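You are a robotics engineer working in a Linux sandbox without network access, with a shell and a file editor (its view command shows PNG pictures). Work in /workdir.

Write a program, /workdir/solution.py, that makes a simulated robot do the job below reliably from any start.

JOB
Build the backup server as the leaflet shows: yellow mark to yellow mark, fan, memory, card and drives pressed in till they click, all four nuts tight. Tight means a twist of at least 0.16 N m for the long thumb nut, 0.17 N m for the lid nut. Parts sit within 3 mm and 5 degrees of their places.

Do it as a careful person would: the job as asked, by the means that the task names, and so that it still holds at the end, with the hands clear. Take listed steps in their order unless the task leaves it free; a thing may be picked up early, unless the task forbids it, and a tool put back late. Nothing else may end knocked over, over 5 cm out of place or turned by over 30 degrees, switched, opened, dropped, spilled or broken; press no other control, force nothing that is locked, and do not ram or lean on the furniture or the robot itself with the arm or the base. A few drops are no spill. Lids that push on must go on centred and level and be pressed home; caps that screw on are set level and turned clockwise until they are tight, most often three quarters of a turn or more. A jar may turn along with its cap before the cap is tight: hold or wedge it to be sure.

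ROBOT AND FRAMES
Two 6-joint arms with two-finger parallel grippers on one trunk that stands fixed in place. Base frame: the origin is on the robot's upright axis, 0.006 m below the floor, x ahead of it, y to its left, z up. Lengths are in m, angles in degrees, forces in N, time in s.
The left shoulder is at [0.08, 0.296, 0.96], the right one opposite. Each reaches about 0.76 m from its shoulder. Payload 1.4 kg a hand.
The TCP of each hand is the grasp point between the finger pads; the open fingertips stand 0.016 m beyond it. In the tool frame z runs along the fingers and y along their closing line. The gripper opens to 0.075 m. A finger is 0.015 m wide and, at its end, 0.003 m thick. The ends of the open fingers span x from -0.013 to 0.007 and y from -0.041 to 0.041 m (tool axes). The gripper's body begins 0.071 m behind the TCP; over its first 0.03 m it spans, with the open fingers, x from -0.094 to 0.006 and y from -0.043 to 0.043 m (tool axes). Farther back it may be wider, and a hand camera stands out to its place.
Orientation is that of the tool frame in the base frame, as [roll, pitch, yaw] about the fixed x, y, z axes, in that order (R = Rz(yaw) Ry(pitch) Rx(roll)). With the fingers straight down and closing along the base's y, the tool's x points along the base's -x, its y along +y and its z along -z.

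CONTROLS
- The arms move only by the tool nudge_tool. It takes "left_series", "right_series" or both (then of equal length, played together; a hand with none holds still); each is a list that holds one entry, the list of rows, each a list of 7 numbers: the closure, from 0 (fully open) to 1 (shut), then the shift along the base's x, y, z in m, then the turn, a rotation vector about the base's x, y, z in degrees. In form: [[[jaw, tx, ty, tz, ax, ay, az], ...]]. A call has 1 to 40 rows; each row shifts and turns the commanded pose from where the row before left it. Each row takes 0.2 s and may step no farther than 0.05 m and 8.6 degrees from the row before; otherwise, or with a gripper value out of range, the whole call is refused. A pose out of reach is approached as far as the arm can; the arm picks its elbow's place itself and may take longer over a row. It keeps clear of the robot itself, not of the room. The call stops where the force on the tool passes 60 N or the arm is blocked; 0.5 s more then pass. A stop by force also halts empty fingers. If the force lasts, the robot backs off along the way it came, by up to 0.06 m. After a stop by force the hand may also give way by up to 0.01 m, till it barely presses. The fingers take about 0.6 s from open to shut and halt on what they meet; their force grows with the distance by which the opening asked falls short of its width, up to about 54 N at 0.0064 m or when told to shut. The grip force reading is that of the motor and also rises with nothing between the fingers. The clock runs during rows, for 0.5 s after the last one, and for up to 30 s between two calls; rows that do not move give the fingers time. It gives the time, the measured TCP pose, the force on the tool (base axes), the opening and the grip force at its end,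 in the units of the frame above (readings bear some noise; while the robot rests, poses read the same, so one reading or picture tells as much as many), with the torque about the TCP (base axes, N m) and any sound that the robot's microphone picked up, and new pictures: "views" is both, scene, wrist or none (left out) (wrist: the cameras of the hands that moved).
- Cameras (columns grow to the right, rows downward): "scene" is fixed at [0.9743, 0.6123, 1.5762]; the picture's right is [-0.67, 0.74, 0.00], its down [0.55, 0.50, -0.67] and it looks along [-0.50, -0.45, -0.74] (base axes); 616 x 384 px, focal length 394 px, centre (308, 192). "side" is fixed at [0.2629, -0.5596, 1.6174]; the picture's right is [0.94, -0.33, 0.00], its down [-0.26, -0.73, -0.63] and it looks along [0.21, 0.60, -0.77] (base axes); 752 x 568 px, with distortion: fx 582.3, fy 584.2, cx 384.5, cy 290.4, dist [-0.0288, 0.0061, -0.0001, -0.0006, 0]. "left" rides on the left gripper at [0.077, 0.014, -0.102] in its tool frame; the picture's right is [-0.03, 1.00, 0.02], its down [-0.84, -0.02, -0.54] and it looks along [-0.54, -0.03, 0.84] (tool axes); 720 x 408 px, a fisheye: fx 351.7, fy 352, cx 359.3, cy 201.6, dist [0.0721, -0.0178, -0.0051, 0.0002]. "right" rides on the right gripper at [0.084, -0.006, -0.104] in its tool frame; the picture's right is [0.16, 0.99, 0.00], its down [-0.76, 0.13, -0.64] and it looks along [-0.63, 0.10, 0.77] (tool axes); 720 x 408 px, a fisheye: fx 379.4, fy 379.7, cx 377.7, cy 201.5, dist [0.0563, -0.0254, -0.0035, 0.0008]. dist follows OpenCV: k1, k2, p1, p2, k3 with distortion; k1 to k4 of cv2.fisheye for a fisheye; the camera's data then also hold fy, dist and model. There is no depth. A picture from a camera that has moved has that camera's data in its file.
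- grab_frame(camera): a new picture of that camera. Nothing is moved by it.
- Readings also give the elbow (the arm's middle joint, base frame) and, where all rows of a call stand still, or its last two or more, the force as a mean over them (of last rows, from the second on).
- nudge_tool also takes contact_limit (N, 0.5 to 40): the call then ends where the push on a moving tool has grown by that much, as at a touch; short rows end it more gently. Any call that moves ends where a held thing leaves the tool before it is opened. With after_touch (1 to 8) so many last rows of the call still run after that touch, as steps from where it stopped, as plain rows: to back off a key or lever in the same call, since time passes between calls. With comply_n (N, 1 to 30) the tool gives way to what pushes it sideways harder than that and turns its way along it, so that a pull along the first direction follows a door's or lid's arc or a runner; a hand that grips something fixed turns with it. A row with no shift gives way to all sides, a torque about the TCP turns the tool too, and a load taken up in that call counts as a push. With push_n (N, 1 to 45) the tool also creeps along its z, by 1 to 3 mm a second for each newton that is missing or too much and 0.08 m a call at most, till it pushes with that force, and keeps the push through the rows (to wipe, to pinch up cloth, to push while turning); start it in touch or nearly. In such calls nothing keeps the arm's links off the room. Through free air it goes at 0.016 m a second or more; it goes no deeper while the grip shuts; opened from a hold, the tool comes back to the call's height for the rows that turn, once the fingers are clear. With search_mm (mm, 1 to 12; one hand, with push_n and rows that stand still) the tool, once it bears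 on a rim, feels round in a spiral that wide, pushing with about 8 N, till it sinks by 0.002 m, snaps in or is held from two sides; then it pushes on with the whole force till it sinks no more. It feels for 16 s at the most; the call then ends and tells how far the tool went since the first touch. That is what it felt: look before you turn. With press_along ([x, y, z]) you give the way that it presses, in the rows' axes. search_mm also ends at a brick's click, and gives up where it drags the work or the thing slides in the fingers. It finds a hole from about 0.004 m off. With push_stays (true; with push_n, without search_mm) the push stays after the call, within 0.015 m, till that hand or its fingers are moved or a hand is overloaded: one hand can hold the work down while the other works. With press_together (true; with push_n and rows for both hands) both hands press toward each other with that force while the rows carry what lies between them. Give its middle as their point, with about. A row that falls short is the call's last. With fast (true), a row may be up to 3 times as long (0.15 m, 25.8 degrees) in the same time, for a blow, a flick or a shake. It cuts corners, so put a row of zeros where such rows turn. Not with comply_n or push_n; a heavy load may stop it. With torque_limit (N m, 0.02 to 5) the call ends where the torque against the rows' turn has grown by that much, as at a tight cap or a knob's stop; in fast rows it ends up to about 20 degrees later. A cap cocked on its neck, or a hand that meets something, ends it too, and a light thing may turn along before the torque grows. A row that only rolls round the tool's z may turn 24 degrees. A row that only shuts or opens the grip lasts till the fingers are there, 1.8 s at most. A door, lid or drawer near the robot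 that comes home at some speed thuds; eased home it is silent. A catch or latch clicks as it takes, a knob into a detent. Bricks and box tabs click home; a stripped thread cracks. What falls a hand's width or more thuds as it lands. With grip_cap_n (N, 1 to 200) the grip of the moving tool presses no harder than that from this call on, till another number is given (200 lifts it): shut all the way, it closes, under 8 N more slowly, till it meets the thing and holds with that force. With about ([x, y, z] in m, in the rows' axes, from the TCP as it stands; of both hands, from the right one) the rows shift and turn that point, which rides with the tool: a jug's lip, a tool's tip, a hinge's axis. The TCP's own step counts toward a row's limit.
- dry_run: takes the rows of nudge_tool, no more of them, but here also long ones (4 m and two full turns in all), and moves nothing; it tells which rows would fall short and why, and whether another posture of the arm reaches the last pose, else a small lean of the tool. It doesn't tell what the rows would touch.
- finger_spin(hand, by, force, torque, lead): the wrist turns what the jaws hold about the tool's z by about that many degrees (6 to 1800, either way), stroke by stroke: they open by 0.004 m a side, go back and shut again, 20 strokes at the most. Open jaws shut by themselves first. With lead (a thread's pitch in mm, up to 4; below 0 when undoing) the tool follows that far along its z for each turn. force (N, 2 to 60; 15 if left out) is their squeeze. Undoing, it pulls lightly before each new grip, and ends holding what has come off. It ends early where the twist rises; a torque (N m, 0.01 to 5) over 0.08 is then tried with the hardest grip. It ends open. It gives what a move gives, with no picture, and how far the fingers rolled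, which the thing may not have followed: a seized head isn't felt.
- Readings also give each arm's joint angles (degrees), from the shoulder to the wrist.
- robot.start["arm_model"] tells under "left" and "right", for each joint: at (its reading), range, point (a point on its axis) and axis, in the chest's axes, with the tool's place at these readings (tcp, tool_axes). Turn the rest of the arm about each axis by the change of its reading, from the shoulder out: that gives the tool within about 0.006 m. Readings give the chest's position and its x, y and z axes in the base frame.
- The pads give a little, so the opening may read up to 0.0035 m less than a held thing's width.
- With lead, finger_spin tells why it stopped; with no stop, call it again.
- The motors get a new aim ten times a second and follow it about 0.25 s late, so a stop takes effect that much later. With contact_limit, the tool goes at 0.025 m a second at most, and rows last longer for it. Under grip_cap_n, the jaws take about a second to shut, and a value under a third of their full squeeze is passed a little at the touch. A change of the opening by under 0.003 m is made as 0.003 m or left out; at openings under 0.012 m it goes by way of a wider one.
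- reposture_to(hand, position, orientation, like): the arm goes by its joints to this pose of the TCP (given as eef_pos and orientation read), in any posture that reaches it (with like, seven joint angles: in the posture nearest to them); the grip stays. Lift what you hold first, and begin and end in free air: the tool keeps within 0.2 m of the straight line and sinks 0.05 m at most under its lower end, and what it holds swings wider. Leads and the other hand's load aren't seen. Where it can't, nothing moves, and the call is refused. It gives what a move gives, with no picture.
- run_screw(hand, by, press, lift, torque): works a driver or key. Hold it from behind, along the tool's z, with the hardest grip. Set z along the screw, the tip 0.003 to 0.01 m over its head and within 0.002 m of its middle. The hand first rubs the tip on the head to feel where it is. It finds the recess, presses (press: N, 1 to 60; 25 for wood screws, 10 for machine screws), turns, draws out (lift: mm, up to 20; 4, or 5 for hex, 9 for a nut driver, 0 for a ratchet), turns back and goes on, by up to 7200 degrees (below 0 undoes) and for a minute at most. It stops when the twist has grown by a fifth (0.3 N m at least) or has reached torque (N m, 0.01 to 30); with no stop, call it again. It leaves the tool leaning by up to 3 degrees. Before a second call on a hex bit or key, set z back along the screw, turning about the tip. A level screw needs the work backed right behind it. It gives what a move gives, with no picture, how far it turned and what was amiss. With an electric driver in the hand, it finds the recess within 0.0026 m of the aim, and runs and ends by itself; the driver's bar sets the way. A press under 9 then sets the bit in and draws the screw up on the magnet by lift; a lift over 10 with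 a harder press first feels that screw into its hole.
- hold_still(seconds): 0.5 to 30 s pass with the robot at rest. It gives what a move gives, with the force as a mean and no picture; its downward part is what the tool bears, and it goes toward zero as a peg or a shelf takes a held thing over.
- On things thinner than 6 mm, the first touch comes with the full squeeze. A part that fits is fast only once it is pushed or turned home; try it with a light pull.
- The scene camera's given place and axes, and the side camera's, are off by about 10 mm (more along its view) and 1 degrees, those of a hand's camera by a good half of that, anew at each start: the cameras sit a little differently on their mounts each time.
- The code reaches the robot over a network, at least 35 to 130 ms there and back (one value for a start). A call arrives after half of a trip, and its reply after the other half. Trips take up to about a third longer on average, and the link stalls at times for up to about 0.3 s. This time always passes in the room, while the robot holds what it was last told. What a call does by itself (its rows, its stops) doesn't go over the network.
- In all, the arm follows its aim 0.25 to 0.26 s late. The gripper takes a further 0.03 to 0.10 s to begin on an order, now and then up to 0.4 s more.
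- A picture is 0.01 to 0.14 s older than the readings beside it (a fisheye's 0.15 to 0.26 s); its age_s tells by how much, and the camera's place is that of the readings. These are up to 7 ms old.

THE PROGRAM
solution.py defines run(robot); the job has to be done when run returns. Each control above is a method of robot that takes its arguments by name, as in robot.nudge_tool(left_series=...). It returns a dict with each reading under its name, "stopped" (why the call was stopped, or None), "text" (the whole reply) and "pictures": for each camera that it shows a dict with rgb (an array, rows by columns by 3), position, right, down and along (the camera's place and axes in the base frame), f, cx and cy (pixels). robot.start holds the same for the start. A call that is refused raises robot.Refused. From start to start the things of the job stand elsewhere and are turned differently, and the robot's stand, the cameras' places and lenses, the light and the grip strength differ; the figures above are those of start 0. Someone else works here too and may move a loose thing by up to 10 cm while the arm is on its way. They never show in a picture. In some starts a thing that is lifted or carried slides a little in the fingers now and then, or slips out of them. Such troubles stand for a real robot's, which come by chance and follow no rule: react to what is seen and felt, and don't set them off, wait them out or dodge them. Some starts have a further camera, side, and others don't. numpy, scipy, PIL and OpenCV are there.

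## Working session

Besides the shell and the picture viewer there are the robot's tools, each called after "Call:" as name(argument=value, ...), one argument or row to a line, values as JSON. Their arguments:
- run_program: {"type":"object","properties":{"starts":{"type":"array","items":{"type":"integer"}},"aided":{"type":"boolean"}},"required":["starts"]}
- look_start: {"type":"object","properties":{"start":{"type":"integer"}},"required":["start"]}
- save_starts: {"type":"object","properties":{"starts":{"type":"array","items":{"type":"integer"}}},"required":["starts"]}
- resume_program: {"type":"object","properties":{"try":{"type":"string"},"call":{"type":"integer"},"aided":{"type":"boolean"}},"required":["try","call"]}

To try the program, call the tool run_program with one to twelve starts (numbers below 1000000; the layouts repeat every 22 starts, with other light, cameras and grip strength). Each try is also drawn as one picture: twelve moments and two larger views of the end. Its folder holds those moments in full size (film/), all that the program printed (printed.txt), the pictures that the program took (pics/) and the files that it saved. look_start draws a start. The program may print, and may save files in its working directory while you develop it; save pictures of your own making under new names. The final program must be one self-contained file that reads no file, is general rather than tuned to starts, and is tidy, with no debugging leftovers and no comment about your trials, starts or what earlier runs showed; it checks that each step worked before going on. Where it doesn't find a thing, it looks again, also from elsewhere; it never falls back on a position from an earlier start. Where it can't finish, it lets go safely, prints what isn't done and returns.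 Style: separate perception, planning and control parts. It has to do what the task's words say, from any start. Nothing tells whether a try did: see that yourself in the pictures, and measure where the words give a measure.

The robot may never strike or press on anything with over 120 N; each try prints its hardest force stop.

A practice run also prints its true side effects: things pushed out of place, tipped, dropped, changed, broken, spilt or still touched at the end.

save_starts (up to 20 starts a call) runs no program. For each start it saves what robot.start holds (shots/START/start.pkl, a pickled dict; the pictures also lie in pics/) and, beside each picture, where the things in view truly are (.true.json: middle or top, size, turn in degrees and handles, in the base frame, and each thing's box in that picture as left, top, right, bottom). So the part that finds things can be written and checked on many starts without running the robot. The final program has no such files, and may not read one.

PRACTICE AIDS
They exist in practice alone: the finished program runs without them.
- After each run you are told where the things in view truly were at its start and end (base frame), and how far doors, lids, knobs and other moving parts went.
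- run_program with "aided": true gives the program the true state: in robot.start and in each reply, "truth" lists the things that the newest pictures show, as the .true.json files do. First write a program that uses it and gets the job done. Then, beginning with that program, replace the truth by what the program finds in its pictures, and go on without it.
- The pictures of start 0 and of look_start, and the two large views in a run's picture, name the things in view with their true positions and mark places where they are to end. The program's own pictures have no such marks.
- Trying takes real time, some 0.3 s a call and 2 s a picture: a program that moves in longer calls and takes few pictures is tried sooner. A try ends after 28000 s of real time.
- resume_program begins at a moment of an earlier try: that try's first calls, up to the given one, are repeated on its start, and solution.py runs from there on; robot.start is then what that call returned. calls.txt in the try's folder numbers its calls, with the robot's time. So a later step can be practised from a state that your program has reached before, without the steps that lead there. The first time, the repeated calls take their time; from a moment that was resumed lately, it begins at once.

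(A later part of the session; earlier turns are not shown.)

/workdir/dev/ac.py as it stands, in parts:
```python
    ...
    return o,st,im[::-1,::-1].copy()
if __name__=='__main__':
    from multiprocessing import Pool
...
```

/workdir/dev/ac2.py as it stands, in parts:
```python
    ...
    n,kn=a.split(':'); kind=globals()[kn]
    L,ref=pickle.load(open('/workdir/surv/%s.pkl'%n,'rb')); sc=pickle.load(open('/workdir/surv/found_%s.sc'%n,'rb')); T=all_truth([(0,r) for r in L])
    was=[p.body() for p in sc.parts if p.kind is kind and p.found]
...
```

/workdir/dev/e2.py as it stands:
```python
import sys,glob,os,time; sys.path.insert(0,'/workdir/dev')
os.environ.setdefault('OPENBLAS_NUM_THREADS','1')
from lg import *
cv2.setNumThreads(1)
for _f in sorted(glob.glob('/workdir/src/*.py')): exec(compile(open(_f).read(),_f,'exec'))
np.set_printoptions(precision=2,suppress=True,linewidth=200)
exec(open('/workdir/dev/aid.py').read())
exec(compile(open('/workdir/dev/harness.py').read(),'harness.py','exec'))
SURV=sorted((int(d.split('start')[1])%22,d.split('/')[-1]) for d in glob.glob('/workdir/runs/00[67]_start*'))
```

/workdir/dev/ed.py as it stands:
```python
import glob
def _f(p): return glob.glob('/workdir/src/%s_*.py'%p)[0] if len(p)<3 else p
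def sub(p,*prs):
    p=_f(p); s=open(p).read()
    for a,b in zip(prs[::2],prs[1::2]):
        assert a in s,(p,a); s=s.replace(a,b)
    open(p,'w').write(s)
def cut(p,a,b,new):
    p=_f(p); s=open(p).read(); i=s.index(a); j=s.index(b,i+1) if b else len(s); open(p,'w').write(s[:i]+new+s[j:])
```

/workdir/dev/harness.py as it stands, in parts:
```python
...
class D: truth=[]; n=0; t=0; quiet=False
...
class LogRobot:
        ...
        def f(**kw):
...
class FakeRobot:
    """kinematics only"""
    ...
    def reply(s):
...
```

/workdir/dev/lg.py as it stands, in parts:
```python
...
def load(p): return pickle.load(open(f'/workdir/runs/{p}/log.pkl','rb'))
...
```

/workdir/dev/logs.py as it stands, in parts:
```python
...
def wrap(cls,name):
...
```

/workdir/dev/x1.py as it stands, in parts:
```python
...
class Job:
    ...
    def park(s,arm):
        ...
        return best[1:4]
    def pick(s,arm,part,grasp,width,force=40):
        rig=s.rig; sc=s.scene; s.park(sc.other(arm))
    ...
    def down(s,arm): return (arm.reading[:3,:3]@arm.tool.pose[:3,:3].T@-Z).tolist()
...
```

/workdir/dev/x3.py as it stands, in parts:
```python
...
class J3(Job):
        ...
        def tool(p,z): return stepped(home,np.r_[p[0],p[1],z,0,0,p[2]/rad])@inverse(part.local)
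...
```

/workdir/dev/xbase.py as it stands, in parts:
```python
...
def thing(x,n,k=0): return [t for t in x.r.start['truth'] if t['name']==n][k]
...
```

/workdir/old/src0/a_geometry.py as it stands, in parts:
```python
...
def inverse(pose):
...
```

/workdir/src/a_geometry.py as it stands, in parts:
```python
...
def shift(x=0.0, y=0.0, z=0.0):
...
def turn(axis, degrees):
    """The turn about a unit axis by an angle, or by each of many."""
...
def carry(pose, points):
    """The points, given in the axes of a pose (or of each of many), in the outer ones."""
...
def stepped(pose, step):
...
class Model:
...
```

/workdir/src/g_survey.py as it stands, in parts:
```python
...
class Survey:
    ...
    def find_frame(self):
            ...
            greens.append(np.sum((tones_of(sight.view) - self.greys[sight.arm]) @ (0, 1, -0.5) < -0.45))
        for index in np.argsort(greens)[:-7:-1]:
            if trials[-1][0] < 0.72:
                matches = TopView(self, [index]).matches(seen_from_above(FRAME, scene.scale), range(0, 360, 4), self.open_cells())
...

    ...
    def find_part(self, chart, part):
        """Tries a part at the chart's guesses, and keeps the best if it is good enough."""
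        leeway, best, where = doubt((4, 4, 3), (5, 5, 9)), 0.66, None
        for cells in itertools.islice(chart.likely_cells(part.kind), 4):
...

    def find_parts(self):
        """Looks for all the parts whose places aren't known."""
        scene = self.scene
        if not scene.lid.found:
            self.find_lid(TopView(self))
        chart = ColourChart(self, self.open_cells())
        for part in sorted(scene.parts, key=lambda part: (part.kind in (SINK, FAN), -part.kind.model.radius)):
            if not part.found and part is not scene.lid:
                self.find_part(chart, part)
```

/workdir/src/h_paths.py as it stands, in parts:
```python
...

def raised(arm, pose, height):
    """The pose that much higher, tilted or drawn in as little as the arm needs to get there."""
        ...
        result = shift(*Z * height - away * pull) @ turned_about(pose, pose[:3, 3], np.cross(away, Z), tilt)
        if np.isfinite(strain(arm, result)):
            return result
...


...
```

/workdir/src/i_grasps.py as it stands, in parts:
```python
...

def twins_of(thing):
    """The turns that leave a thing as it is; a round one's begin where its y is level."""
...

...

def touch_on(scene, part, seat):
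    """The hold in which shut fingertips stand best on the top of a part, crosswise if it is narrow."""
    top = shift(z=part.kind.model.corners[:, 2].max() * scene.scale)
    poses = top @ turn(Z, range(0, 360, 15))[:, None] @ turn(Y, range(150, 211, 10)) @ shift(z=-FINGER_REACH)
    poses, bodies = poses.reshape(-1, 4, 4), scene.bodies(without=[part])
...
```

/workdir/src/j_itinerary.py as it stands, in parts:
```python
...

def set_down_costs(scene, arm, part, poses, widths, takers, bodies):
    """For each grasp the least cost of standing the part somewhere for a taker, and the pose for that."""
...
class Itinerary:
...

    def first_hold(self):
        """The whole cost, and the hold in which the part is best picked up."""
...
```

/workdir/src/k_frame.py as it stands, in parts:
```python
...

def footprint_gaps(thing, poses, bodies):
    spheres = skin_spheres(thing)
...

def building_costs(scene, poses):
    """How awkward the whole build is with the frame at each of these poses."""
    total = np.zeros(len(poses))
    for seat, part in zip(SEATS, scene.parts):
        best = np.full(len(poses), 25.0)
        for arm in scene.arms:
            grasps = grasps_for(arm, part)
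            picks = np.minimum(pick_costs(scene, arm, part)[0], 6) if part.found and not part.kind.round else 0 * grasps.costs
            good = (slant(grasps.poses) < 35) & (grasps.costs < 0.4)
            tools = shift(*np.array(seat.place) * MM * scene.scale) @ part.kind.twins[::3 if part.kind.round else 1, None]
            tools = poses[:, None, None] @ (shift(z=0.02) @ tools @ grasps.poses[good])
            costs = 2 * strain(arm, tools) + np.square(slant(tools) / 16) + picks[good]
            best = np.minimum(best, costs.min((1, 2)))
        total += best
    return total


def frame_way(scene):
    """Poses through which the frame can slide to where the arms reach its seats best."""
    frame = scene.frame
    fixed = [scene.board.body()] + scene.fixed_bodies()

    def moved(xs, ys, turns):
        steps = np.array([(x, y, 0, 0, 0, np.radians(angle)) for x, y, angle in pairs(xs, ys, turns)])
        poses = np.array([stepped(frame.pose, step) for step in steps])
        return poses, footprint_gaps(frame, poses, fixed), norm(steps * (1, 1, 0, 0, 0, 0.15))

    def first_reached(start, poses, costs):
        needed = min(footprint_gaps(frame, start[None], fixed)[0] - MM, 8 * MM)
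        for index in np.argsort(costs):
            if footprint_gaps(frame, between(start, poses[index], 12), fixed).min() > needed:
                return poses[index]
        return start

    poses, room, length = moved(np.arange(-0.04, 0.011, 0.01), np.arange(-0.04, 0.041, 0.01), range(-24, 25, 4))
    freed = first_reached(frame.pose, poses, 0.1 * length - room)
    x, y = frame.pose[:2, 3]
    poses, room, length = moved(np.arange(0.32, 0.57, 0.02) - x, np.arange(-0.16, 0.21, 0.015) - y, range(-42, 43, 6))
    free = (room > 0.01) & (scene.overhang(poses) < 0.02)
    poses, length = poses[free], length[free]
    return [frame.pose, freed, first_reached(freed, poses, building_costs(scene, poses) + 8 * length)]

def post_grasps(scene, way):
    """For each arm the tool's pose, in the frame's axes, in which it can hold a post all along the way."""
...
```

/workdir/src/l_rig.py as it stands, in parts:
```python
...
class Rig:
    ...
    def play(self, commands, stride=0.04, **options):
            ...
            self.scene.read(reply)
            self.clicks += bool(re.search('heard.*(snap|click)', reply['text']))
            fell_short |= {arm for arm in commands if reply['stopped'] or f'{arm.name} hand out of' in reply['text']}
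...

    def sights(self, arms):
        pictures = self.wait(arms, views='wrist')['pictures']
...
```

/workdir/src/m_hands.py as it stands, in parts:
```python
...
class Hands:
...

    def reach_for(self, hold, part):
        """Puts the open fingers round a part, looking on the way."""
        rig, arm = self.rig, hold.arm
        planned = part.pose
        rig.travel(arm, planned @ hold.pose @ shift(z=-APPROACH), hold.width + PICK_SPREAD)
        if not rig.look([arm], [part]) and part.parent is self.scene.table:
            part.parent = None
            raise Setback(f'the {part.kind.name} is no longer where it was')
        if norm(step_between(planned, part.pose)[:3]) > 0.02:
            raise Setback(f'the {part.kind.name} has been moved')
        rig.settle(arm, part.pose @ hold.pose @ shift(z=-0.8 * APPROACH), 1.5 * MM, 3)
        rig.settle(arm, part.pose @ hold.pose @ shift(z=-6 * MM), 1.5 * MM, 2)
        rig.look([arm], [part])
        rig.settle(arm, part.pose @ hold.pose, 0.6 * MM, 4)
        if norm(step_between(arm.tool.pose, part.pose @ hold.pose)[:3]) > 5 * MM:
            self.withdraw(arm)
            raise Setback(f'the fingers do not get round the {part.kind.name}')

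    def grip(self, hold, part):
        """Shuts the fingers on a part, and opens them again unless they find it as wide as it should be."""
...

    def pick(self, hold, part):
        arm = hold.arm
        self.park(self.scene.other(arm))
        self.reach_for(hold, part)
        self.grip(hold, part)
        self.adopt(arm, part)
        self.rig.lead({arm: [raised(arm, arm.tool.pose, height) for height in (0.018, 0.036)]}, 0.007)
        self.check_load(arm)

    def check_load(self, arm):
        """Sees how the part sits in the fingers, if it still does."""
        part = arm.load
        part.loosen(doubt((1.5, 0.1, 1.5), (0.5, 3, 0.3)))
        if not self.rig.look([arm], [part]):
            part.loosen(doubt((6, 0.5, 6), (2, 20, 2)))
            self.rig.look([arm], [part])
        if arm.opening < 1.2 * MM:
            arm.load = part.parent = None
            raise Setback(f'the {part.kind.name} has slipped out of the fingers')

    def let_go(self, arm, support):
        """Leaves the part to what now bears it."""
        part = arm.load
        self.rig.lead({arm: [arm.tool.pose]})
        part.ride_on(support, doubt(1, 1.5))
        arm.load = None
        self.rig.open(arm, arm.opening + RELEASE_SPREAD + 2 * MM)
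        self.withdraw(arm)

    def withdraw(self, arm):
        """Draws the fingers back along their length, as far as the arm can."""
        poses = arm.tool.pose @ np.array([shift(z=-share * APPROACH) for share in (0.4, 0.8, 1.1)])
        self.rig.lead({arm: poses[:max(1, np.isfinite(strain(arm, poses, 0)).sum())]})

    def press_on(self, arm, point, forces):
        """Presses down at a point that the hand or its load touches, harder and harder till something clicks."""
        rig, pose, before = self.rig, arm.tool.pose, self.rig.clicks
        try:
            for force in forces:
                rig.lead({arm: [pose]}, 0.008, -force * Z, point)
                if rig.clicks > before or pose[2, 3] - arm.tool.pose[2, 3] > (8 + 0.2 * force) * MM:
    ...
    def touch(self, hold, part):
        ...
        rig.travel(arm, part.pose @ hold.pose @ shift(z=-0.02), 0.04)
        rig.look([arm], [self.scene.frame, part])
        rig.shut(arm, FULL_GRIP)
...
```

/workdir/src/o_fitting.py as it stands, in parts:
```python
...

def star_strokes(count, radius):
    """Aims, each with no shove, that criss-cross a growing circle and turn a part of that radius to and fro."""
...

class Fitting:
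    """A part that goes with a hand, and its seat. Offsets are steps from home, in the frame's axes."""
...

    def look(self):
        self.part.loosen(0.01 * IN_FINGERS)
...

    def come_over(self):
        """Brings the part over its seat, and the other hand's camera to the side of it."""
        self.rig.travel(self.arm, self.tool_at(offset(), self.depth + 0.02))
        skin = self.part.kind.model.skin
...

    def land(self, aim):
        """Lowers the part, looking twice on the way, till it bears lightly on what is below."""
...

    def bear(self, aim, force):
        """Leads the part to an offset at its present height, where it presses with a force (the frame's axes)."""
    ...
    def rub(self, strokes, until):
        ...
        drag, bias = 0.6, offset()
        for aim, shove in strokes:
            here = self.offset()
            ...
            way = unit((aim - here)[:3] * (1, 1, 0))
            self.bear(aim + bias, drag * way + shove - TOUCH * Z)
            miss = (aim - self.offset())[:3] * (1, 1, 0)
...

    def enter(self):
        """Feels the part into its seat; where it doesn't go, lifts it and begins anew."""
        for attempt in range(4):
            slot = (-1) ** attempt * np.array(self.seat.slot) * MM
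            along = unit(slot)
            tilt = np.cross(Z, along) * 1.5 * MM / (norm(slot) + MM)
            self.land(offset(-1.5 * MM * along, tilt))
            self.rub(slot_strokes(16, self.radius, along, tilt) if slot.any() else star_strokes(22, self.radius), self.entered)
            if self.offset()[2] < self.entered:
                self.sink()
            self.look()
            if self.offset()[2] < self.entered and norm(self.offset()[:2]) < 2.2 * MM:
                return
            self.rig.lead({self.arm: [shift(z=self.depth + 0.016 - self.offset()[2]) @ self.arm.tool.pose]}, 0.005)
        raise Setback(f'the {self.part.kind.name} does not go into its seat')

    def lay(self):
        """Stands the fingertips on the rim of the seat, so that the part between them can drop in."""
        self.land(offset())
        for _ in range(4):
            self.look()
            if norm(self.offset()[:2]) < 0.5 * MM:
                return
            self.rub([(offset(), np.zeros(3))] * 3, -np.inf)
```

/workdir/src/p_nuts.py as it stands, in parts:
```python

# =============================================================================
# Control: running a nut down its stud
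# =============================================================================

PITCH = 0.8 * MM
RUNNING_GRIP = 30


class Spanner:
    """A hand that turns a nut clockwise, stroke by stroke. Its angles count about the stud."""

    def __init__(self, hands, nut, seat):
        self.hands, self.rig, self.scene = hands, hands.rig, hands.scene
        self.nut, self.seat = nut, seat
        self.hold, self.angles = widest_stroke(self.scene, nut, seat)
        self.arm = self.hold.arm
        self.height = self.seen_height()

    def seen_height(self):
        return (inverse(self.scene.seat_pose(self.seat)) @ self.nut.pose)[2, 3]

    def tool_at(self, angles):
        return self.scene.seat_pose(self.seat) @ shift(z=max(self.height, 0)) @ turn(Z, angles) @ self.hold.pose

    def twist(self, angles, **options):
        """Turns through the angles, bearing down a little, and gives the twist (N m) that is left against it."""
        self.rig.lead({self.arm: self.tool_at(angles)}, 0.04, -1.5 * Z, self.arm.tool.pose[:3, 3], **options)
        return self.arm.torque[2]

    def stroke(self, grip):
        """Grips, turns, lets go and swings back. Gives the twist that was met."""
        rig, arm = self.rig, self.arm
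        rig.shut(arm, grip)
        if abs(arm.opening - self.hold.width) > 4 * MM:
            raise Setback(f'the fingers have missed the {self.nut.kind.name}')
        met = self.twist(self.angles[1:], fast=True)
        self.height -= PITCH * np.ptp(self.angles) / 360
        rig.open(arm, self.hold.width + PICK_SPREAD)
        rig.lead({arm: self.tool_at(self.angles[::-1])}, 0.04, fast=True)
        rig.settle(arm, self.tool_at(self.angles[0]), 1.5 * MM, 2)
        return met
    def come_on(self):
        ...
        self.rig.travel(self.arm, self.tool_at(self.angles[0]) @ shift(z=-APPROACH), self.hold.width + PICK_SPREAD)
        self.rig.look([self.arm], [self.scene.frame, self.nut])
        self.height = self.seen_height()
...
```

```bash
cd /workdir/dev; python - <<'E'
from ed import *
cut('k','def building_costs','def post_grasps','''def building_costs(scene, poses):
    """How awkward the whole build is with the frame at each of these poses."""
    total = np.zeros(len(poses))
    for seat, part in zip(SEATS, scene.parts):
        best = np.full(len(poses), 35.0)
        for arm in scene.arms:
            grasps = grasps_for(arm, part)
            picks = pick_costs(scene, arm, part)[0] if part.found and not part.kind.round else 0 * grasps.costs
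            good = (slant(grasps.poses) < 35) & (grasps.costs < 0.4)
            tools = shift(*np.array(seat.place) * MM * scene.scale) @ part.kind.twins[::3 if part.kind.round else 1, None]
            tools = poses[:, None, None] @ (shift(z=0.02) @ tools @ grasps.poses[good])
            costs = 2 * strain(arm, tools) + np.square(slant(tools) / (8 if part.kind.round else 16))
            best = np.minimum(best, (costs + np.minimum(picks[good], DETOUR * (2 if part.kind in ON_EDGE else 1))).min((1, 2)))
        total += best
    return total


def swept(way):
    """The poses all along a way of the frame."""
    legs = [between(a, b, int(norm(step_between(a, b) * (1, 1, 0, 0, 0, 0.15)) / 0.012) + 1) for a, b in zip(way, way[1:])]
    return np.concatenate(legs)


def in_the_way(scene, way):
    """The loose parts that the frame would run into, or end up crowding."""
    def crowded(part):
        room = footprint_gaps(scene.frame, np.array([way[0], *swept(way)]), [part.body()])
        return room.min() < min(room[0] - 2 * MM, 0.02 if part.parent is scene.table else 0.006)

    return [part for part in scene.loose_parts() if part is not scene.lid and crowded(part)]


def frame_way(scene):
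    """Poses through which the frame can slide to where the arms reach its seats best; none if it stands well enough."""
    frame = scene.frame
    fixed = [thing.body() for thing in (scene.board, scene.lid_board, scene.lid) if thing.found] + [scene.leaflet_body()]

    def moved(xs, ys, turns):
        steps = np.array([(x, y, 0, 0, 0, np.radians(angle)) for x, y, angle in pairs(xs, ys, turns)])
        poses = np.array([stepped(frame.pose, step) for step in steps])
        on_table = scene.overhang(carry(poses, FRAME.model.corners * scene.scale)).max(1) < -0.012
        return poses[on_table], footprint_gaps(frame, poses[on_table], fixed), norm(steps[on_table] * (1, 1, 0, 0, 0, 0.15))

    def reached(start, poses, costs):
        needed = min(footprint_gaps(frame, start[None], fixed)[0] - MM, 6 * MM)
        for index in np.argsort(costs):
            if footprint_gaps(frame, between(start, poses[index], 12), fixed).min() > needed:
                yield costs[index], poses[index]

    poses, room, length = moved(np.arange(-0.04, 0.011, 0.01), np.arange(-0.04, 0.041, 0.01), range(-24, 25, 4))
    freed = next(reached(frame.pose, poses, 0.1 * length - room), (0, frame.pose))[1]
    x, y = frame.pose[:2, 3]
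    poses, room, length = moved(np.arange(0.32, 0.57, 0.015) - x, np.arange(-0.16, 0.21, 0.015) - y, range(-42, 43, 6))
    poses, length = poses[room > 0.008], length[room > 0.008]
    staying, *costs = building_costs(scene, np.array([frame.pose, *poses]))
    options = [(staying - 4, [])]
    for cost, goal in itertools.islice(reached(freed, poses, costs + 8 * length), 40):
        way = [frame.pose, freed, goal]
        options.append((cost + sum(2 if part.kind.round else 5 for part in in_the_way(scene, way)), way))
    return cheapest(options)[1]


def way_aside(scene, part, way, hold=None):
    """The hold (unless it is given) and the resting pose with which a part is best put out of the frame's way."""
    bodies = scene.bodies(without=[part]) + [Body(FRAME_BLOCK, pose, scene.scale) for pose in swept(way)[::-4]]
    options = [(np.inf, None, None)]
    for arm in [hold.arm] if hold else scene.arms:
        costs, poses = (np.zeros(1), hold.pose[None]) if hold else pick_costs(scene, arm, part)
        best = np.argsort(costs)[:20]
        widths = np.array([hold.width]) if hold else grasps_for(arm, part).widths[best]
        onward, rests = set_down_costs(scene, arm, part, poses[best], widths, dict.fromkeys(scene.arms, 0), bodies)
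        options += [(cost, Hold(arm, *grasp), rest) for cost, rest, *grasp in zip(costs[best] + onward, rests, poses[best], widths)]
    cost, hold, rest = cheapest(options)
    if not np.isfinite(cost):
        raise Setback(f'the {part.kind.name} cannot be put out of the way')
    return hold, rest


''')
sub('k','def footprint_gaps','FRAME_BLOCK = Model([box(130, 98, (0, 110), BLACK)], spacing=500)\n\n\ndef footprint_gaps')
cut('i','def touch_on','    poses = top @','''def touch_on(scene, part, seat, aside=np.zeros(3)):
    """The hold in which shut fingertips stand best on the top of a part, crosswise if it is narrow."""
    top = shift(*aside + part.kind.model.corners[:, 2].max() * scene.scale * Z)
''')
sub('l','''    def sights(self, arms):''','''    def sweep(self, stations):
        """Takes both cameras through stations high over the table, and gives the replies with their pictures."""
        replies = []
        for pair in stations:
            goals = {arm: polar_pose(arm, *station) for arm, station in zip(self.scene.arms, pair)}
            self.swing({arm: [arm.linkage.angles, arm.linkage.backward(goal)] for arm, goal in goals.items()})
            replies.append(self.wait(self.scene.arms, views='wrist'))
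        return replies

    def sights(self, arms):''',"self.clicks += bool(re.search('heard.*(snap|click)', reply['text']))","self.clicks += len(re.findall('snap|click', ''.join(re.findall('heard.*', reply['text']))))")
cut('m','    def reach_for','    def grip','''    def reach_for(self, hold, part):
        """Puts the open fingers round a part, looking on the way."""
        rig, arm, planned = self.rig, hold.arm, part.pose @ hold.pose
        rig.travel(arm, planned @ shift(z=-APPROACH), hold.width + PICK_SPREAD)
        part.loosen(0.05 * AT_REST)
        if not rig.look([arm], [part]) and part in self.scene.loose_parts():
            part.parent = None
            raise Setback(f'the {part.kind.name} is no longer where it was')
        if norm(step_between(planned, part.pose @ hold.pose)[:3]) > 0.015:
            raise Setback(f'the {part.kind.name} has been moved')
        rig.settle(arm, part.pose @ hold.pose @ shift(z=-0.8 * APPROACH), 1.5 * MM, 3)
        rig.settle(arm, part.pose @ hold.pose @ shift(z=-6 * MM), 1.5 * MM, 2)
        rig.look([arm], [part])
        rig.settle(arm, part.pose @ hold.pose, 0.6 * MM, 4)
        if norm(step_between(arm.tool.pose, part.pose @ hold.pose)[:3]) > 5 * MM:
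            self.withdraw(arm)
            raise Setback(f'the fingers do not get round the {part.kind.name}')

''')
cut('m','    def pick(','    def withdraw','''    def pick(self, hold, part):
        """Takes a part and lifts it, straight up as far as the arm can."""
        arm = hold.arm
        self.park(self.scene.other(arm))
        self.reach_for(hold, part)
        self.grip(hold, part)
        self.adopt(arm, part)
        self.rig.lead({arm: [raised(arm, arm.tool.pose, height, 0) for height in (0.012, 0.024, 0.036)]}, 0.007)
        self.check_load(arm)

    def check_load(self, arm):
        """Sees how the part sits in the fingers, if it still does."""
        part = arm.load
        part.loosen(doubt((1.5, 0.1, 1.5), (0.5, 3, 0.3)))
        if not self.rig.look([arm], [part]):
            part.loosen(doubt((6, 0.5, 6), (2, 20, 2)))
            self.rig.look([arm], [part])
        if arm.opening < 1.2 * MM:
            arm.load = part.parent = None
            raise Setback(f'the {part.kind.name} has slipped out of the fingers')

    def hand_over(self, arm, taking):
        """Passes the part to the other hand in the air."""
        part, giving = arm.load, present_hold(arm)
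        self.park(taking.arm)
        self.rig.travel(arm, meeting_pose(self.scene, giving, taking) @ giving.pose)
        with suppress(Setback):
            self.rig.travel(taking.arm, part.pose @ taking.pose @ shift(z=-2 * APPROACH), taking.width + 2 * PICK_SPREAD)
            self.rig.look(self.scene.arms, [part])
        self.reach_for(taking, part)
        self.grip(taking, part)
        self.let_go(arm, taking.arm.tool, PICK_SPREAD)
        self.adopt(taking.arm, part)
        self.park(arm)
        self.check_load(taking.arm)

    def set_down(self, arm, rest):
        """Stands the part in a pose in the open."""
        rig, scene, part = self.rig, self.scene, arm.load
        self.park(scene.other(arm))
        rig.travel(arm, shift(z=0.025) @ rest @ inverse(part.local))
        rig.look([arm], scene.landmarks())
        self.check_load(arm)
        rig.settle(arm, shift(z=6 * MM) @ rest @ inverse(part.local), MM, 3)
        rig.lead({arm: [shift(z=-6 * MM) @ rest @ inverse(part.local)]}, 0.003)
        self.let_go(arm, scene.table, PICK_SPREAD)
        rig.look([arm], [part])

    def let_go(self, arm, support, spread=RELEASE_SPREAD):
        """Leaves the part to what now bears it."""
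        part = arm.load
        self.rig.lead({arm: [arm.tool.pose]})
        part.ride_on(support, doubt(1, 1.5))
        arm.load = None
        self.rig.open(arm, arm.opening + spread + 2 * MM)
        self.withdraw(arm)

    def slide_frame(self, way):
        """Takes the frame by two posts and slides it over the table."""
        rig, scene, frame = self.rig, self.scene, self.scene.frame
        grasps = post_grasps(scene, way)
        for arm in grasps:
            self.park(arm)
        for arm, grasp in grasps.items():
            rig.travel(arm, raised(arm, frame.pose @ grasp @ shift(z=-APPROACH), 0.03), 0.04)
            if not rig.look([arm], [frame]):
                raise Setback('the frame is no longer where it was')
        for arm, grasp in grasps.items():
            rig.settle(arm, frame.pose @ grasp, MM, 4)
        try:
            for arm in grasps:
                rig.shut(arm, 25)
                if arm.opening < 4 * MM:
                    raise Setback('the fingers have missed a post of the frame')
            moves = swept([frame.pose, *way[1:]]) @ inverse(frame.pose)
            rig.lead({arm: moves @ arm.tool.pose for arm in grasps})
            frame.local = inverse(frame.base) @ moves[-1] @ frame.pose
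        finally:
            frame.loosen(ON_TABLE)
            rig.lead({arm: [arm.tool.pose] for arm in grasps})
            for arm in grasps:
                rig.open(arm, 0.04)
            for arm in grasps:
                rig.lead({arm: [raised(arm, arm.tool.pose, 0.07)]})
        for arm in grasps:
            rig.look([arm], [frame])
            self.park(arm)

''')
sub('h',"def raised(arm, pose, height):","def raised(arm, pose, height, reserve=1.0):","if np.isfinite(strain(arm, result)):","if np.isfinite(strain(arm, result, reserve)):")
sub('i',"def twins_of(",'''def present_hold(arm):
    return Hold(arm, inverse(arm.load.local), arm.opening + 2 * MM)


def twins_of(''')
sub('j',"    def first_hold(self):",'''    def next_move(self, hold):
        """What to do with the part in hand: a twin of the seat, a resting pose or the other hand's hold."""
        grasp = hold.arm, hold.pose[None], np.array([hold.width])
        (cost,), (twin,) = self.seating(*grasp)
        options = [(cost, 'seat', twin)]
        if cost > min(costs.min() for costs in self.direct.values()) + DETOUR + 2:
            (cost,), (target,) = self.detour(*grasp)
            options.append((cost + 2, 'hand over' if isinstance(target, Hold) else 'set down', target))
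        cost, move, target = cheapest(options)
        if not np.isfinite(cost):
            raise Setback(f'the {self.part.kind.name} cannot be brought to its seat')
        return move, target

    def first_hold(self):''')
cut('o','def star_strokes','class Fitting','''def star_strokes(first, count, radius):
    """Aims that criss-cross a growing circle and turn a part of that radius to and fro."""
    for k in range(first, first + count):
        reach = min(1 + 0.15 * k, 3.2) * MM
        yield offset(reach * turn(Z, 153 * k)[:3, 0], 0.4 * reach * np.sin(1.9 * k) / radius * Z)


''')
cut('o','    def look(self)','    def come_over','''    def miss(self, aim):
        """How far the part is beside an aim, at its worse end."""
        step = self.offset() - aim
        return norm(step[:2]) + (0 if self.part.kind.round else 0.7 * self.radius * abs(step[5]))

    def look(self):
        """Tells whether both the part and the server were seen."""
        self.part.loosen(0.01 * IN_FINGERS)
        self.arm.tool.loosen(doubt(1, 0.4))
        self.scene.frame.loosen(doubt((0.2, 0.2, 0), (0, 0, 0.1)))
        seen = self.rig.look(self.watchers, self.scene.landmarks() + [self.part])
        return self.part in seen and len(seen) > 1

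''')
cut('o','    def land(','    def bear','''    def hover(self, height, tolerance):
        """Holds the part that high over its seat, looking and correcting till it is seen to be there."""
        for _ in range(4):
            if not (self.look() or self.look()):
                raise Setback(f'the {self.part.kind.name} cannot be seen over its seat')
            uneven = abs(self.offset()[2] - height) + self.radius * norm(self.offset()[3:5])
            if self.miss(offset()) < tolerance and uneven < 2 * tolerance + 1.5 * MM:
                return
            self.rig.settle(self.arm, self.tool_at(offset(), height), 0.6 * tolerance, 4)

    def touch_down(self, aim, height):
        """Lowers the part till it bears lightly on what is at that height."""
        self.rig.lead({self.arm: [self.tool_at(aim, height - 2 * MM)]}, 0.003)
        self.bear(aim, -TOUCH * Z)

    def land(self):
        self.hover(self.depth + 7 * MM + 0.05 * self.radius, 3 * MM)
        self.hover(self.depth + 2 * MM + 0.015 * self.radius, MM)
        self.touch_down(offset(), self.depth)

''')
sub('o',"for aim, shove in strokes:","for aim in strokes:","drag * way + shove - TOUCH","drag * way - TOUCH","self.depth + 0.02))","self.depth + 0.018 + 0.1 * self.radius))")
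cut('o','    def enter(',None,'''    def enter(self):
        """Feels the part into its seat; where it doesn't go, lifts it and begins anew."""
        for _ in range(4):
            self.land()
            self.bear(offset(), -TOUCH * Z)
            self.rub(star_strokes(0, 18, self.radius), self.entered)
            if self.offset()[2] < self.entered:
                self.sink()
            self.look()
            if self.offset()[2] < self.entered and norm(self.offset()[:2]) < (4 if any(self.seat.slot) else 2.2) * MM:
                return
            self.rig.lead({self.arm: [shift(z=self.depth + 0.014 - self.offset()[2]) @ self.arm.tool.pose]}, 0.005)
        raise Setback(f'the {self.part.kind.name} does not go into its seat')

    def centre(self, aim):
        """Lifts the part off and sets it on again till it is seen to bear where it is aimed."""
        bias = offset()
        for _ in range(4):
            if self.miss(aim) > MM:
                height = self.offset()[2]
                self.rig.settle(self.arm, self.tool_at(aim + bias, height + 3 * MM), 0.5 * MM, 4)
                self.touch_down(aim + bias, height)
                self.look()
                bias += 0.6 * (aim - self.offset()) * (1, 1, 0, 0, 0, 1)

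    def press_in(self):
        """Presses the part in, far enough to stand by itself; where it doesn't go, tries a little to either side."""
        across = unit(np.cross(Z, self.seat.slot))
        for aside in 0, 1.3, -1.3, 0, 2.2, -2.2:
            if self.part.kind in (MEMORY, CARD):
                self.centre(offset(aside * MM * across))
            clicked = self.hands.press_on(self.arm, carry(self.arm.tool.pose, PADS), PRESSES)
            self.look()
            if clicked or self.offset()[2] < (4 * MM if self.part.kind in (MEMORY, CARD) else self.entered):
                return
        raise Setback(f'the {self.part.kind.name} does not go into its slot')

    def lay(self):
        """Stands the fingertips on the rim of the seat, so that the part between them can drop in."""
        self.land()
        for _ in range(4):
            self.look()
            if norm(self.offset()[:2]) < 0.5 * MM:
                return
            self.rub([offset()] * 3, -np.inf)
''')
sub('p',"RUNNING_GRIP = 30\n","RUNNING_GRIP = 25\nSNUG, TIGHT = 0.18, 0.34  # N m as read, with the wrist's own friction\n",
"def stroke(self, grip):","def stroke(self):","""        rig.shut(arm, grip)
        if abs(arm.opening - self.hold.width) > 4 * MM:
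            raise Setback(f'the fingers have missed the {self.nut.kind.name}')
""","        self.grip(RUNNING_GRIP)\n","    def stroke(",'''    def grip(self, force):
        self.rig.shut(self.arm, force)
        if abs(self.arm.opening - self.hold.width) > 4.5 * MM:
            raise Setback(f'the fingers have missed the {self.nut.kind.name}')

    def stroke(''',"[self.scene.frame, self.nut]","self.scene.landmarks() + [self.nut]")
open('../src/p_nuts.py','a').write('''
    def tighten(self):
        """Twists a little at a time with the hardest grip, and tells whether the nut has withstood enough."""
        self.grip(FULL_GRIP)
        tight = any(self.twist(self.angles[:1] - angle) > TIGHT for angle in (3, 4.5, 6, 8, 11, 15, 20, 27))
        self.rig.open(self.arm, self.hold.width + PICK_SPREAD)
        self.rig.settle(self.arm, self.tool_at(self.angles[0]), 1.5 * MM, 2)
        return tight

    def run_down(self):
        """Turns the nut till it is tight, or has had more turns than its height calls for."""
        self.come_on()
        tight = False
        while not tight and self.height > -2.5 * MM:
            met = self.stroke()
            tight = (met > SNUG and self.height < 3 * MM or self.height < -1.5 * MM) and self.tighten()
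        self.hands.withdraw(self.arm)
        return tight
''')
sub('m',"rig.look([arm], [self.scene.frame, part])","rig.look([arm], self.scene.landmarks() + [part])")
cut('g','    def find_parts',None,'''    def find_parts(self):
        """Looks for all the small parts whose places aren't known."""
        chart = ColourChart(self, self.open_cells())
        for part in sorted(self.scene.parts, key=lambda part: (part.kind in (SINK, FAN), -part.kind.model.radius)):
            if not part.found and part.kind is not LID:
                self.find_part(chart, part)

    def load_board(self):
        """Turns the parts board so that its tall racks are by the drives, and lets the parts on it go with it."""
        scene, board = self.scene, self.scene.board
        places = {part: carry(inverse(board.pose), part.middle) for part in scene.parts if part.parent is scene.table}
        if all(part.parent is not board for part in scene.parts) and sum(places[part][1] for part in places if part.kind is DRIVE) < 0:
            board.local = board.local @ turn(Z, 180)
        for part, place in places.items():
            if (abs(place) < PARTS_BOARD.model.corners.max(0) * scene.scale - 0.02)[:2].all():
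                part.ride_on(board, doubt(0, 0))

    def find_all(self):
        """Checks that the known things are still there, and looks for the others."""
        scene = self.scene
        self.find_frame()
        if not scene.frame.found:
            return
        if scene.board.found:
            self.follow(scene.board, scene.board.pose, ON_TABLE, 6)
        else:
            self.find_workplace()
        for part in scene.loose_parts():
            if self.follow(part, part.pose, AT_REST / 9, 5) < 0.55:
                part.parent = None
        if not scene.lid.found:
            self.find_lid(TopView(self))
        self.find_parts()
        if scene.board.found:
            self.load_board()
''')
sub('g',"""        for index in np.argsort(greens)[:-7:-1]:
""","""        if scene.frame.found:
            with scene.belief.on_trial():
                trials.append((self.follow(scene.frame, scene.frame.pose, leeway, 7) + 0.1, scene.frame.pose))
        for index in np.argsort(greens)[:-7:-1]:
""","leeway, best, where = doubt((4, 4, 3), (5, 5, 9)), 0.66, None","tilt = 1.5 if part.kind.round else 5\n        leeway, best, where = doubt((4, 4, 3), (tilt, tilt, 9)), 0.68, None")
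open('../src/z_job.py','w').write('''

# =============================================================================
# The job
# =============================================================================

# Stations of the left and the right camera over the table: bearing, radius, height, tilt, lean and roll.
HALF_SWEEP = [((-5, 0.30, 0.94, -12, 0, 0), (42, 0.33, 0.94, -5, 0, -20)),
              ((0, 0.42, 0.95, 8, -15, 80), (30, 0.46, 0.95, 15, 10, -90)),
              ((0, 0.44, 0.95, 10, 10, -80), (20, 0.44, 0.95, 10, -10, 70))]
SWEEP = np.array([[(-22, 0.36, 0.94, 0, -10, 70)] * 2, *HALF_SWEEP, *(pair[::-1] for pair in HALF_SWEEP[::-1]),
                  [(-40, 0.26, 0.95, -12, 0, 0)] * 2])
TRIES = 7


class Job:
    """The leaflet's steps in their order, each checked before the next."""

    def __init__(self, robot):
        self.scene = Scene(robot.start)
        self.rig = Rig(robot, self.scene)
        self.hands = Hands(self.rig)
        self.sweeps = 0
        self.placed, self.clicks_before, self.done = {}, 0, []

    def look_round(self):
        """Surveys the table, each time from other places."""
        for arm in self.scene.arms if self.scene.frame.found else []:
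            self.hands.park(arm)
            self.rig.open(arm)
        change = np.sin(2.2 * self.sweeps) * np.array([(10, 0.02, 0, 8, 0, 25), (-10, 0.02, 0, 8, 0, -25)])
        self.sweeps += 1
        Survey(self.scene, self.rig.sweep(SWEEP + change)).find_all()

    def find(self, things, sweeps):
        for _ in range(sweeps):
            if not all(thing.found for thing in things):
                self.look_round()

    def bring_frame(self):
        """Slides the frame to where the arms can work on it, after putting aside what lies in its way."""
        scene, hands = self.scene, self.hands
        for _ in range(3):
            way = frame_way(scene)
            if not way:
                return
            for part in in_the_way(scene, way):
                hold = way_aside(scene, part, way)[0]
                hands.pick(hold, part)
                hands.set_down(hold.arm, way_aside(scene, part, way, present_hold(hold.arm))[1])
            hands.slide_frame(way)

    def fetch(self, seat):
        """Gets a part for the seat into a hand that can seat it, and gives their fitting."""
        scene, hands = self.scene, self.hands
        for _ in range(6):
            if not any(arm.load for arm in scene.arms):
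                self.pick_for(seat)
            arm, = (arm for arm in scene.arms if arm.load)
            move, target = Itinerary(scene, arm.load, seat).next_move(present_hold(arm))
            if move == 'seat':
                return Fitting(hands, arm, arm.load, seat, target)
            (hands.hand_over if move == 'hand over' else hands.set_down)(arm, target)
        raise Setback(f'the {seat.kind.name} does not come to lie right in a hand')

    def pick_for(self, seat):
        scene = self.scene
        self.find([part for part in scene.parts if part.kind is seat.kind], 1)
        options = [(*Itinerary(scene, part, seat).first_hold(), part) for part in scene.loose_parts() if part.kind is seat.kind]
        cost, hold, part = cheapest([(np.inf, None, None)] + options)
        if not np.isfinite(cost):
            raise Setback(f'no {seat.kind.name} is within reach')
        self.hands.pick(hold, part)

    def place(self, seat):
        """Puts a part into the seat and lets go of it."""
        fitting = self.fetch(seat)
        fitting.come_over()
        self.clicks_before = self.rig.clicks
        if seat.kind is PROCESSOR:
            fitting.lay()
        else:
            fitting.enter()
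        if seat.clicks and self.rig.clicks == self.clicks_before:
            fitting.press_in()
        self.placed[seat] = fitting.part
        self.hands.let_go(fitting.arm, self.scene.frame)
        self.inspect(seat, fitting.watchers)

    def errors(self, seat):
        """How far the part in a seat is from home: sideways, upwards, and in degrees."""
        part, home = self.placed[seat], self.scene.seat_pose(seat)
        step = step_between(home, part.pose)
        return norm(step[:2]), step[2], part.kind.apart(home, part.pose)

    def inspect(self, seat, arms):
        """Looks at the part in a seat; one that has come out of it counts as loose again."""
        scene, part = self.scene, self.placed[seat]
        seen = part in self.rig.look(arms, dict.fromkeys(scene.landmarks() + [part]))
        aside, height, angle = self.errors(seat)
        if self.rig.clicks == self.clicks_before and (not seen or aside > 4.5 * MM or height > (seat.entered + 2) * MM or angle > 20):
            del self.placed[seat]
            part.ride_on(scene.table, doubt(2, 5))
            part.parent = part.parent if seen else None
            raise Setback(f'the {part.kind.name} has not stayed in its seat')

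    def bed_in(self, seat):
        """Rubs the processor about under the fingertips, so that it drops off the rim of its socket."""
        scene, part = self.scene, self.placed[seat]
        hold = touch_on(scene, part, seat)
        self.hands.touch(hold, part)
        part.ride_on(hold.arm.tool, doubt(0, 0))
        try:
            fitting = Fitting(self.hands, hold.arm, part, seat, np.eye(4))
            fitting.rub(star_strokes(6, 8, fitting.radius), -np.inf)
            self.rig.lead({hold.arm: [hold.arm.tool.pose]})
        finally:
            part.put(scene.frame, scene.seat_pose(seat), doubt(1.5, 2))
        self.hands.withdraw(hold.arm)
        self.rig.open(hold.arm)
        self.inspect(seat, [hold.arm])

    def press_home(self, seat):
        """Presses a part down with the fingertips, towards its higher end."""
        part = self.placed[seat]
        end = np.array(seat.slot) * MM
        hold = touch_on(self.scene, part, seat, end * np.clip(part.pose[2, :3] @ end / (3 * MM), -0.6, 0.6))
        self.hands.touch(hold, part)
        self.hands.press_on(hold.arm, carry(hold.arm.tool.pose, FINGERTIPS), PRESSES)
        self.hands.withdraw(hold.arm)
        part.loosen(doubt((0.5, 0.5, 3), 2))
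        self.inspect(seat, [hold.arm])

    def screw_down(self, seat):
        spanner = Spanner(self.hands, self.placed[seat], seat)
        tight = spanner.run_down()
        self.placed[seat].put(self.scene.frame, self.scene.seat_pose(seat), doubt((0.5, 0.5, 1.5 if tight else 5), 1))
        self.inspect(seat, [spanner.arm])
        if not tight:
            raise Setback(f'the {seat.kind.name} is not tight yet')

    def is_home(self, seat):
        aside, height, angle = self.errors(seat)
        return aside < 3 * MM and height < 2.2 * MM and angle < 4 and (self.rig.clicks > self.clicks_before or not seat.clicks)

    def install(self, seat):
        if seat not in self.placed:
            self.place(seat)
        if seat.kind is PROCESSOR:
            self.bed_in(seat)
        elif seat.kind.round:
            self.screw_down(seat)
        elif seat.clicks and not self.is_home(seat):
            self.press_home(seat)
        if not self.is_home(seat):
            raise Setback(f'the {seat.kind.name} is not home yet')
        self.done.append(seat)

    def recover(self):
        """Gets the hands into free air, and sees what they still hold."""
        for arm in self.scene.arms:
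            with suppress(Setback):
                if not arm.load:
                    self.rig.open(arm, arm.opening + RELEASE_SPREAD)
                if arm.tool.pose[2, 3] < self.scene.table.pose[2, 3] + 0.16:
                    self.rig.lead({arm: [raised(arm, arm.tool.pose, 0.035, 0)]})
                if arm.load:
                    self.hands.check_load(arm)

    def empty_hands(self):
        """Sets down in the open what the hands hold."""
        for arm in self.scene.arms:
            if arm.load:
                self.hands.set_down(arm, way_aside(self.scene, arm.load, [self.scene.frame.pose] * 2, present_hold(arm))[1])

    def persist(self, step, *arguments):
        """Tries a step till it works, taking stock anew now and then, and tells whether it did."""
        for attempt in range(TRIES):
            try:
                if attempt and not any(arm.load and arm.load.kind in ON_EDGE + (PROCESSOR,) for arm in self.scene.arms):
                    if attempt % 2 == 0 or not arguments:
                        self.empty_hands()
                        self.look_round()
                step(*arguments)
                return True
            except Setback as setback:
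                print(f'Setback: {setback}.')
                self.recover()
        return False

    def build(self):
        self.find(self.scene.things, 2)
        self.find([self.scene.frame], 2)
        if self.scene.frame.found:
            self.persist(self.bring_frame)
            for seat in SEATS:
                if not self.persist(self.install, seat):
                    break

    def finish(self):
        """Lets go, gets the hands clear, and tells what is left undone."""
        with suppress(Setback):
            self.empty_hands()
        for arm in self.scene.arms:
            with suppress(Setback):
                self.hands.park(arm)
        undone = [seat.kind.name for seat in SEATS if seat not in self.done]
        print(f'Not done: {", ".join(undone)}.' if undone else 'The server is built.')


def run(robot):
    job = Job(robot)
    job.build()
    job.finish()
''')
E
cat > t7.py <<'E'
# whole job on a kinematic fake, from found scenes
from e2 import *
exec(open('logs.py').read().split('D.o=[]')[0])
O=[]; say=lambda *a:None
def g(h): return '%s(%.0f,%.0f)'%(h.arm.name[0],slant(h.pose),1e3*norm(carry(h.pose,FINGERTIPS)[:2]))
Rig.look=lambda s,a,t:list(t)
Job.look_round=lambda s:O.append('SURVEY')
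@wrap(Hands,'reach_for')
def _(s,go,hold,part):
    D.width=hold.width; w=90-angle_between(hold.pose[:3,1],Z); O.append(g(hold)+('w%.0f'%abs(w) if 3<abs(w)<40 else '')); go()
@wrap(Hands,'slide_frame')
def _(s,go,way): D.width=.01; O.append('DRAG '+'>'.join('%.2f,%.2f,%.0f'%(*p[:2,3],heading(p[:,0])) for p in way[::2])); go()
@wrap(Hands,'set_down')
def _(s,go,arm,rest):
    p=arm.load; O.append('down(%.2f,%.2f)'%tuple(rest[:2,3])); go(); p.put(s.scene.table,rest,doubt(1,1))
@wrap(Hands,'hand_over')
def _(s,go,*a): O.append('=>'); go()
@wrap(Itinerary,'next_move')
def _(s,go,h):
    r=go()
    if r[0]=='seat':
        c=s.seating(h.arm,h.pose[None],np.array([h.width]))[0][0]
        if c>5: O.append('c%.0f'%c)
    return r
@wrap(Hands,'watch')
def _(s,go,*a):
    r=go()
    if not r: O.append('NOWATCH')
    return r
def rd(s):
    s.come_on(); s.hands.withdraw(s.arm)
    if np.ptp(s.angles)<150 or slant(s.hold.pose)>1: O.append('sp%d/%.0f'%(np.ptp(s.angles),slant(s.hold.pose)))
    return True
Spanner.run_down=rd
Fitting.sink=Fitting.lay=lambda s:s.rig.lead({s.arm:[s.tool_at(offset(),0)]})
Fitting.rub=lambda s,*a:s.sink(); Fitting.press_in=lambda s:0
def po(s,*a): s.rig.clicks+=1
Hands.press_on=po
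TRIES=2; _p=print
def print(*a): O.append(' '.join(a).replace('Setback: ','!!')[:70])
def one(f):
    O.clear(); sc=pickle.load(open(f,'rb')); t0=time.process_time(); S0=Scene; globals()['Scene']=lambda st:sc; rb=FakeRobot(sc); j=Job(rb); globals()['Scene']=S0
    try:
        Survey.load_board(types.SimpleNamespace(scene=sc)); j.persist(j.bring_frame); j.scene.tmp=0; pickle.dump(sc,open(f.replace('found','drag'),'wb'))
        for k,seat in enumerate(SEATS):
            n=len(O); j.persist(j.install,seat); o=O[n:]; del O[n:]
            if len(o)>1 or 'w' in o[0]: O.append('| %d:'%k+' '.join(o))
            for a in sc.arms:
                if a.load: a.load.parent=None; a.load=None; j.rig.open(a)
            if seat not in j.done: p=[p for p in sc.parts if p.kind is seat.kind and p.parent is not sc.frame][0]; p.put(sc.frame,sc.seat_pose(seat),doubt(1,1))
    except Exception: O.append(traceback.format_exc()[-700:])
    return '%s t%.0f cpu%.0f '%(f[-6:-3],rb.t,time.process_time()-t0)+' '.join(O)
if __name__=='__main__':
    from multiprocessing import Pool
    with Pool(2,maxtasksperchild=1) as p:
        for o in p.imap(one,sorted(f for a in sys.argv[1:] for f in glob.glob('/workdir/surv/found_%s.sc'%a))): _p(o,flush=True)
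E
timeout 550 python t7.py a00 a01
```

```text
multiprocessing.pool.RemoteTraceback: 
"""
Traceback (most recent call last):
  File "/workdir/dev/t7.py", line 42, in one
    O.clear(); sc=pickle.load(open(f,'rb')); t0=time.process_time(); S0=Scene; globals()['Scene']=lambda st:sc; rb=FakeRobot(sc); j=Job(rb); globals()['Scene']=S0
                                                                                                                                    ~~~^^^^
  File "/workdir/src/z_job.py", line 20, in __init__
    self.scene = Scene(robot.start)
                 ~~~~~^^^^^^^^^^^^^
  File "/workdir/src/e_scene.py", line 20, in __init__
    self.arms = [Arm(self.belief, name, start) for name in ('left', 'right')]
                 ~~~^^^^^^^^^^^^^^^^^^^^^^^^^^
  File "/workdir/src/d_belief.py", line 211, in __init__
    picture, camera = start['pictures'][name], np.eye(4)
                      ~~~~~~~~~~~~~~~~~^^^^^^
KeyError: 'left'
"""

The above exception was the direct cause of the following exception:

Traceback (most recent call last):
  File "/workdir/dev/t7.py", line 56, in <module>
    for o in p.imap(one,sorted(f for a in sys.argv[1:] for f in glob.glob('/workdir/surv/found_%s.sc'%a))): _p(o,flush=True)
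             ~~~~~~^^^^^^^^^^^^^^^^^^^^^^^^^^^^^^^^^^^^^^^^^^^^^^^^^^^^^^^^^^^^^^^^^^^^^^^^^^^^^^^^^^^^^^^
KeyError: 'left'
```

```bash
cd /workdir/dev; python - <<'E'
s=open('t7.py').read()
s=s.replace("globals()['Scene']","e2.Scene").replace("from e2 import *","from e2 import *\nimport e2").replace("TRIES=2;","e2.TRIES=2;").replace("def one(f)","e2.print=print\ndef one(f)")
open('t7.py','w').write(s)
E
timeout 550 python t7.py a00 a01
```

```text
a00 t650 cpu58 l(0,0) down(0.38,0.32) DRAG 0.54,0.15,-68>0.43,0.11,-92 | 3:!!no long thumb nut is within reach. !!no long thumb nut is within reach. | 7:l(31,27)w7 c8 | 8:l(50,3) c10 | 9:l(60,30) => r(20,29) | 11:l(20,2) sp45/16
a01 t643 cpu28 l(0,0) down(0.42,0.24) DRAG 0.60,-0.01,-92>0.43,-0.03,-86 | 2:r(0,0) sp210/8 | 3:!!no long thumb nut is within reach. !!no long thumb nut is within reach. | 9:r(41,8)w6 c7 | 11:l(0,0) down(0.35,-0.04) r(0,0) sp180/16
```

```bash
cd /workdir/dev; cat > tmp.py <<'E'
from e2 import *
sc=pickle.load(open('/workdir/surv/drag_a01.sc','rb')); p=[p for p in sc.parts if p.kind is THUMB_NUT and p.pose[2,2]<.5][0]; a=sc.arms[1]
G=grasps_for(a,p); c,P=pick_costs(sc,a,p); I=Itinerary(sc,p,SEATS[2]); d,R=I.detour(a,G.poses,G.widths)
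print(p.pose[:3,2:].T)
for k in range(len(c)):
    l=heading([-G.poses[k][2,2],G.poses[k][0,2]])
    if abs(l)<95: print('%4.0f w%.0f %.1f %.1f;'%(l,G.widths[k]*1e3,c[k],d[k]),end='')
print(); print(resting_poses(sc,p,a,{a:0},sc.bodies([p]))[0][::24,:3,3].T,resting_poses(sc,p,a,{a:0},sc.bodies([p]))[1][::24])
E
python tmp.py
```

```text
[[ 0.99 -0.08  0.07]
 [ 0.43 -0.34  0.76]]
  90 w17 0.7 inf;  80 w17 1.5 inf;  70 w17 inf inf;  60 w17 inf inf;  50 w17 inf 9.1;  40 w17 inf 8.3;  30 w17 inf 7.4;  20 w17 inf 7.1;  10 w17 inf 6.7;   0 w17 inf 6.5; -10 w17 inf 6.5; -20 w17 inf 6.8; -30 w17 inf 7.2; -40 w17 inf 7.8; -50 w17 inf 9.6; -60 w17 inf inf; -70 w17 inf inf; -80 w17 inf inf; -90 w17 inf inf;  50 w10 inf inf; -40 w10 inf 8.8; -50 w10 inf inf; -60 w10 inf inf; -70 w10 inf inf; -80 w10 inf inf; -90 w10 inf inf;
[[ 0.39  0.32  0.32  0.42  0.46  0.41  0.3   0.41]
 [-0.28 -0.29 -0.23 -0.38 -0.35 -0.32 -0.34 -0.24]
 [ 0.75  0.74  0.74  0.75  0.75  0.75  0.74  0.75]] [0.18 1.05 0.58 2.55 1.1  1.17 3.58 1.62]
```

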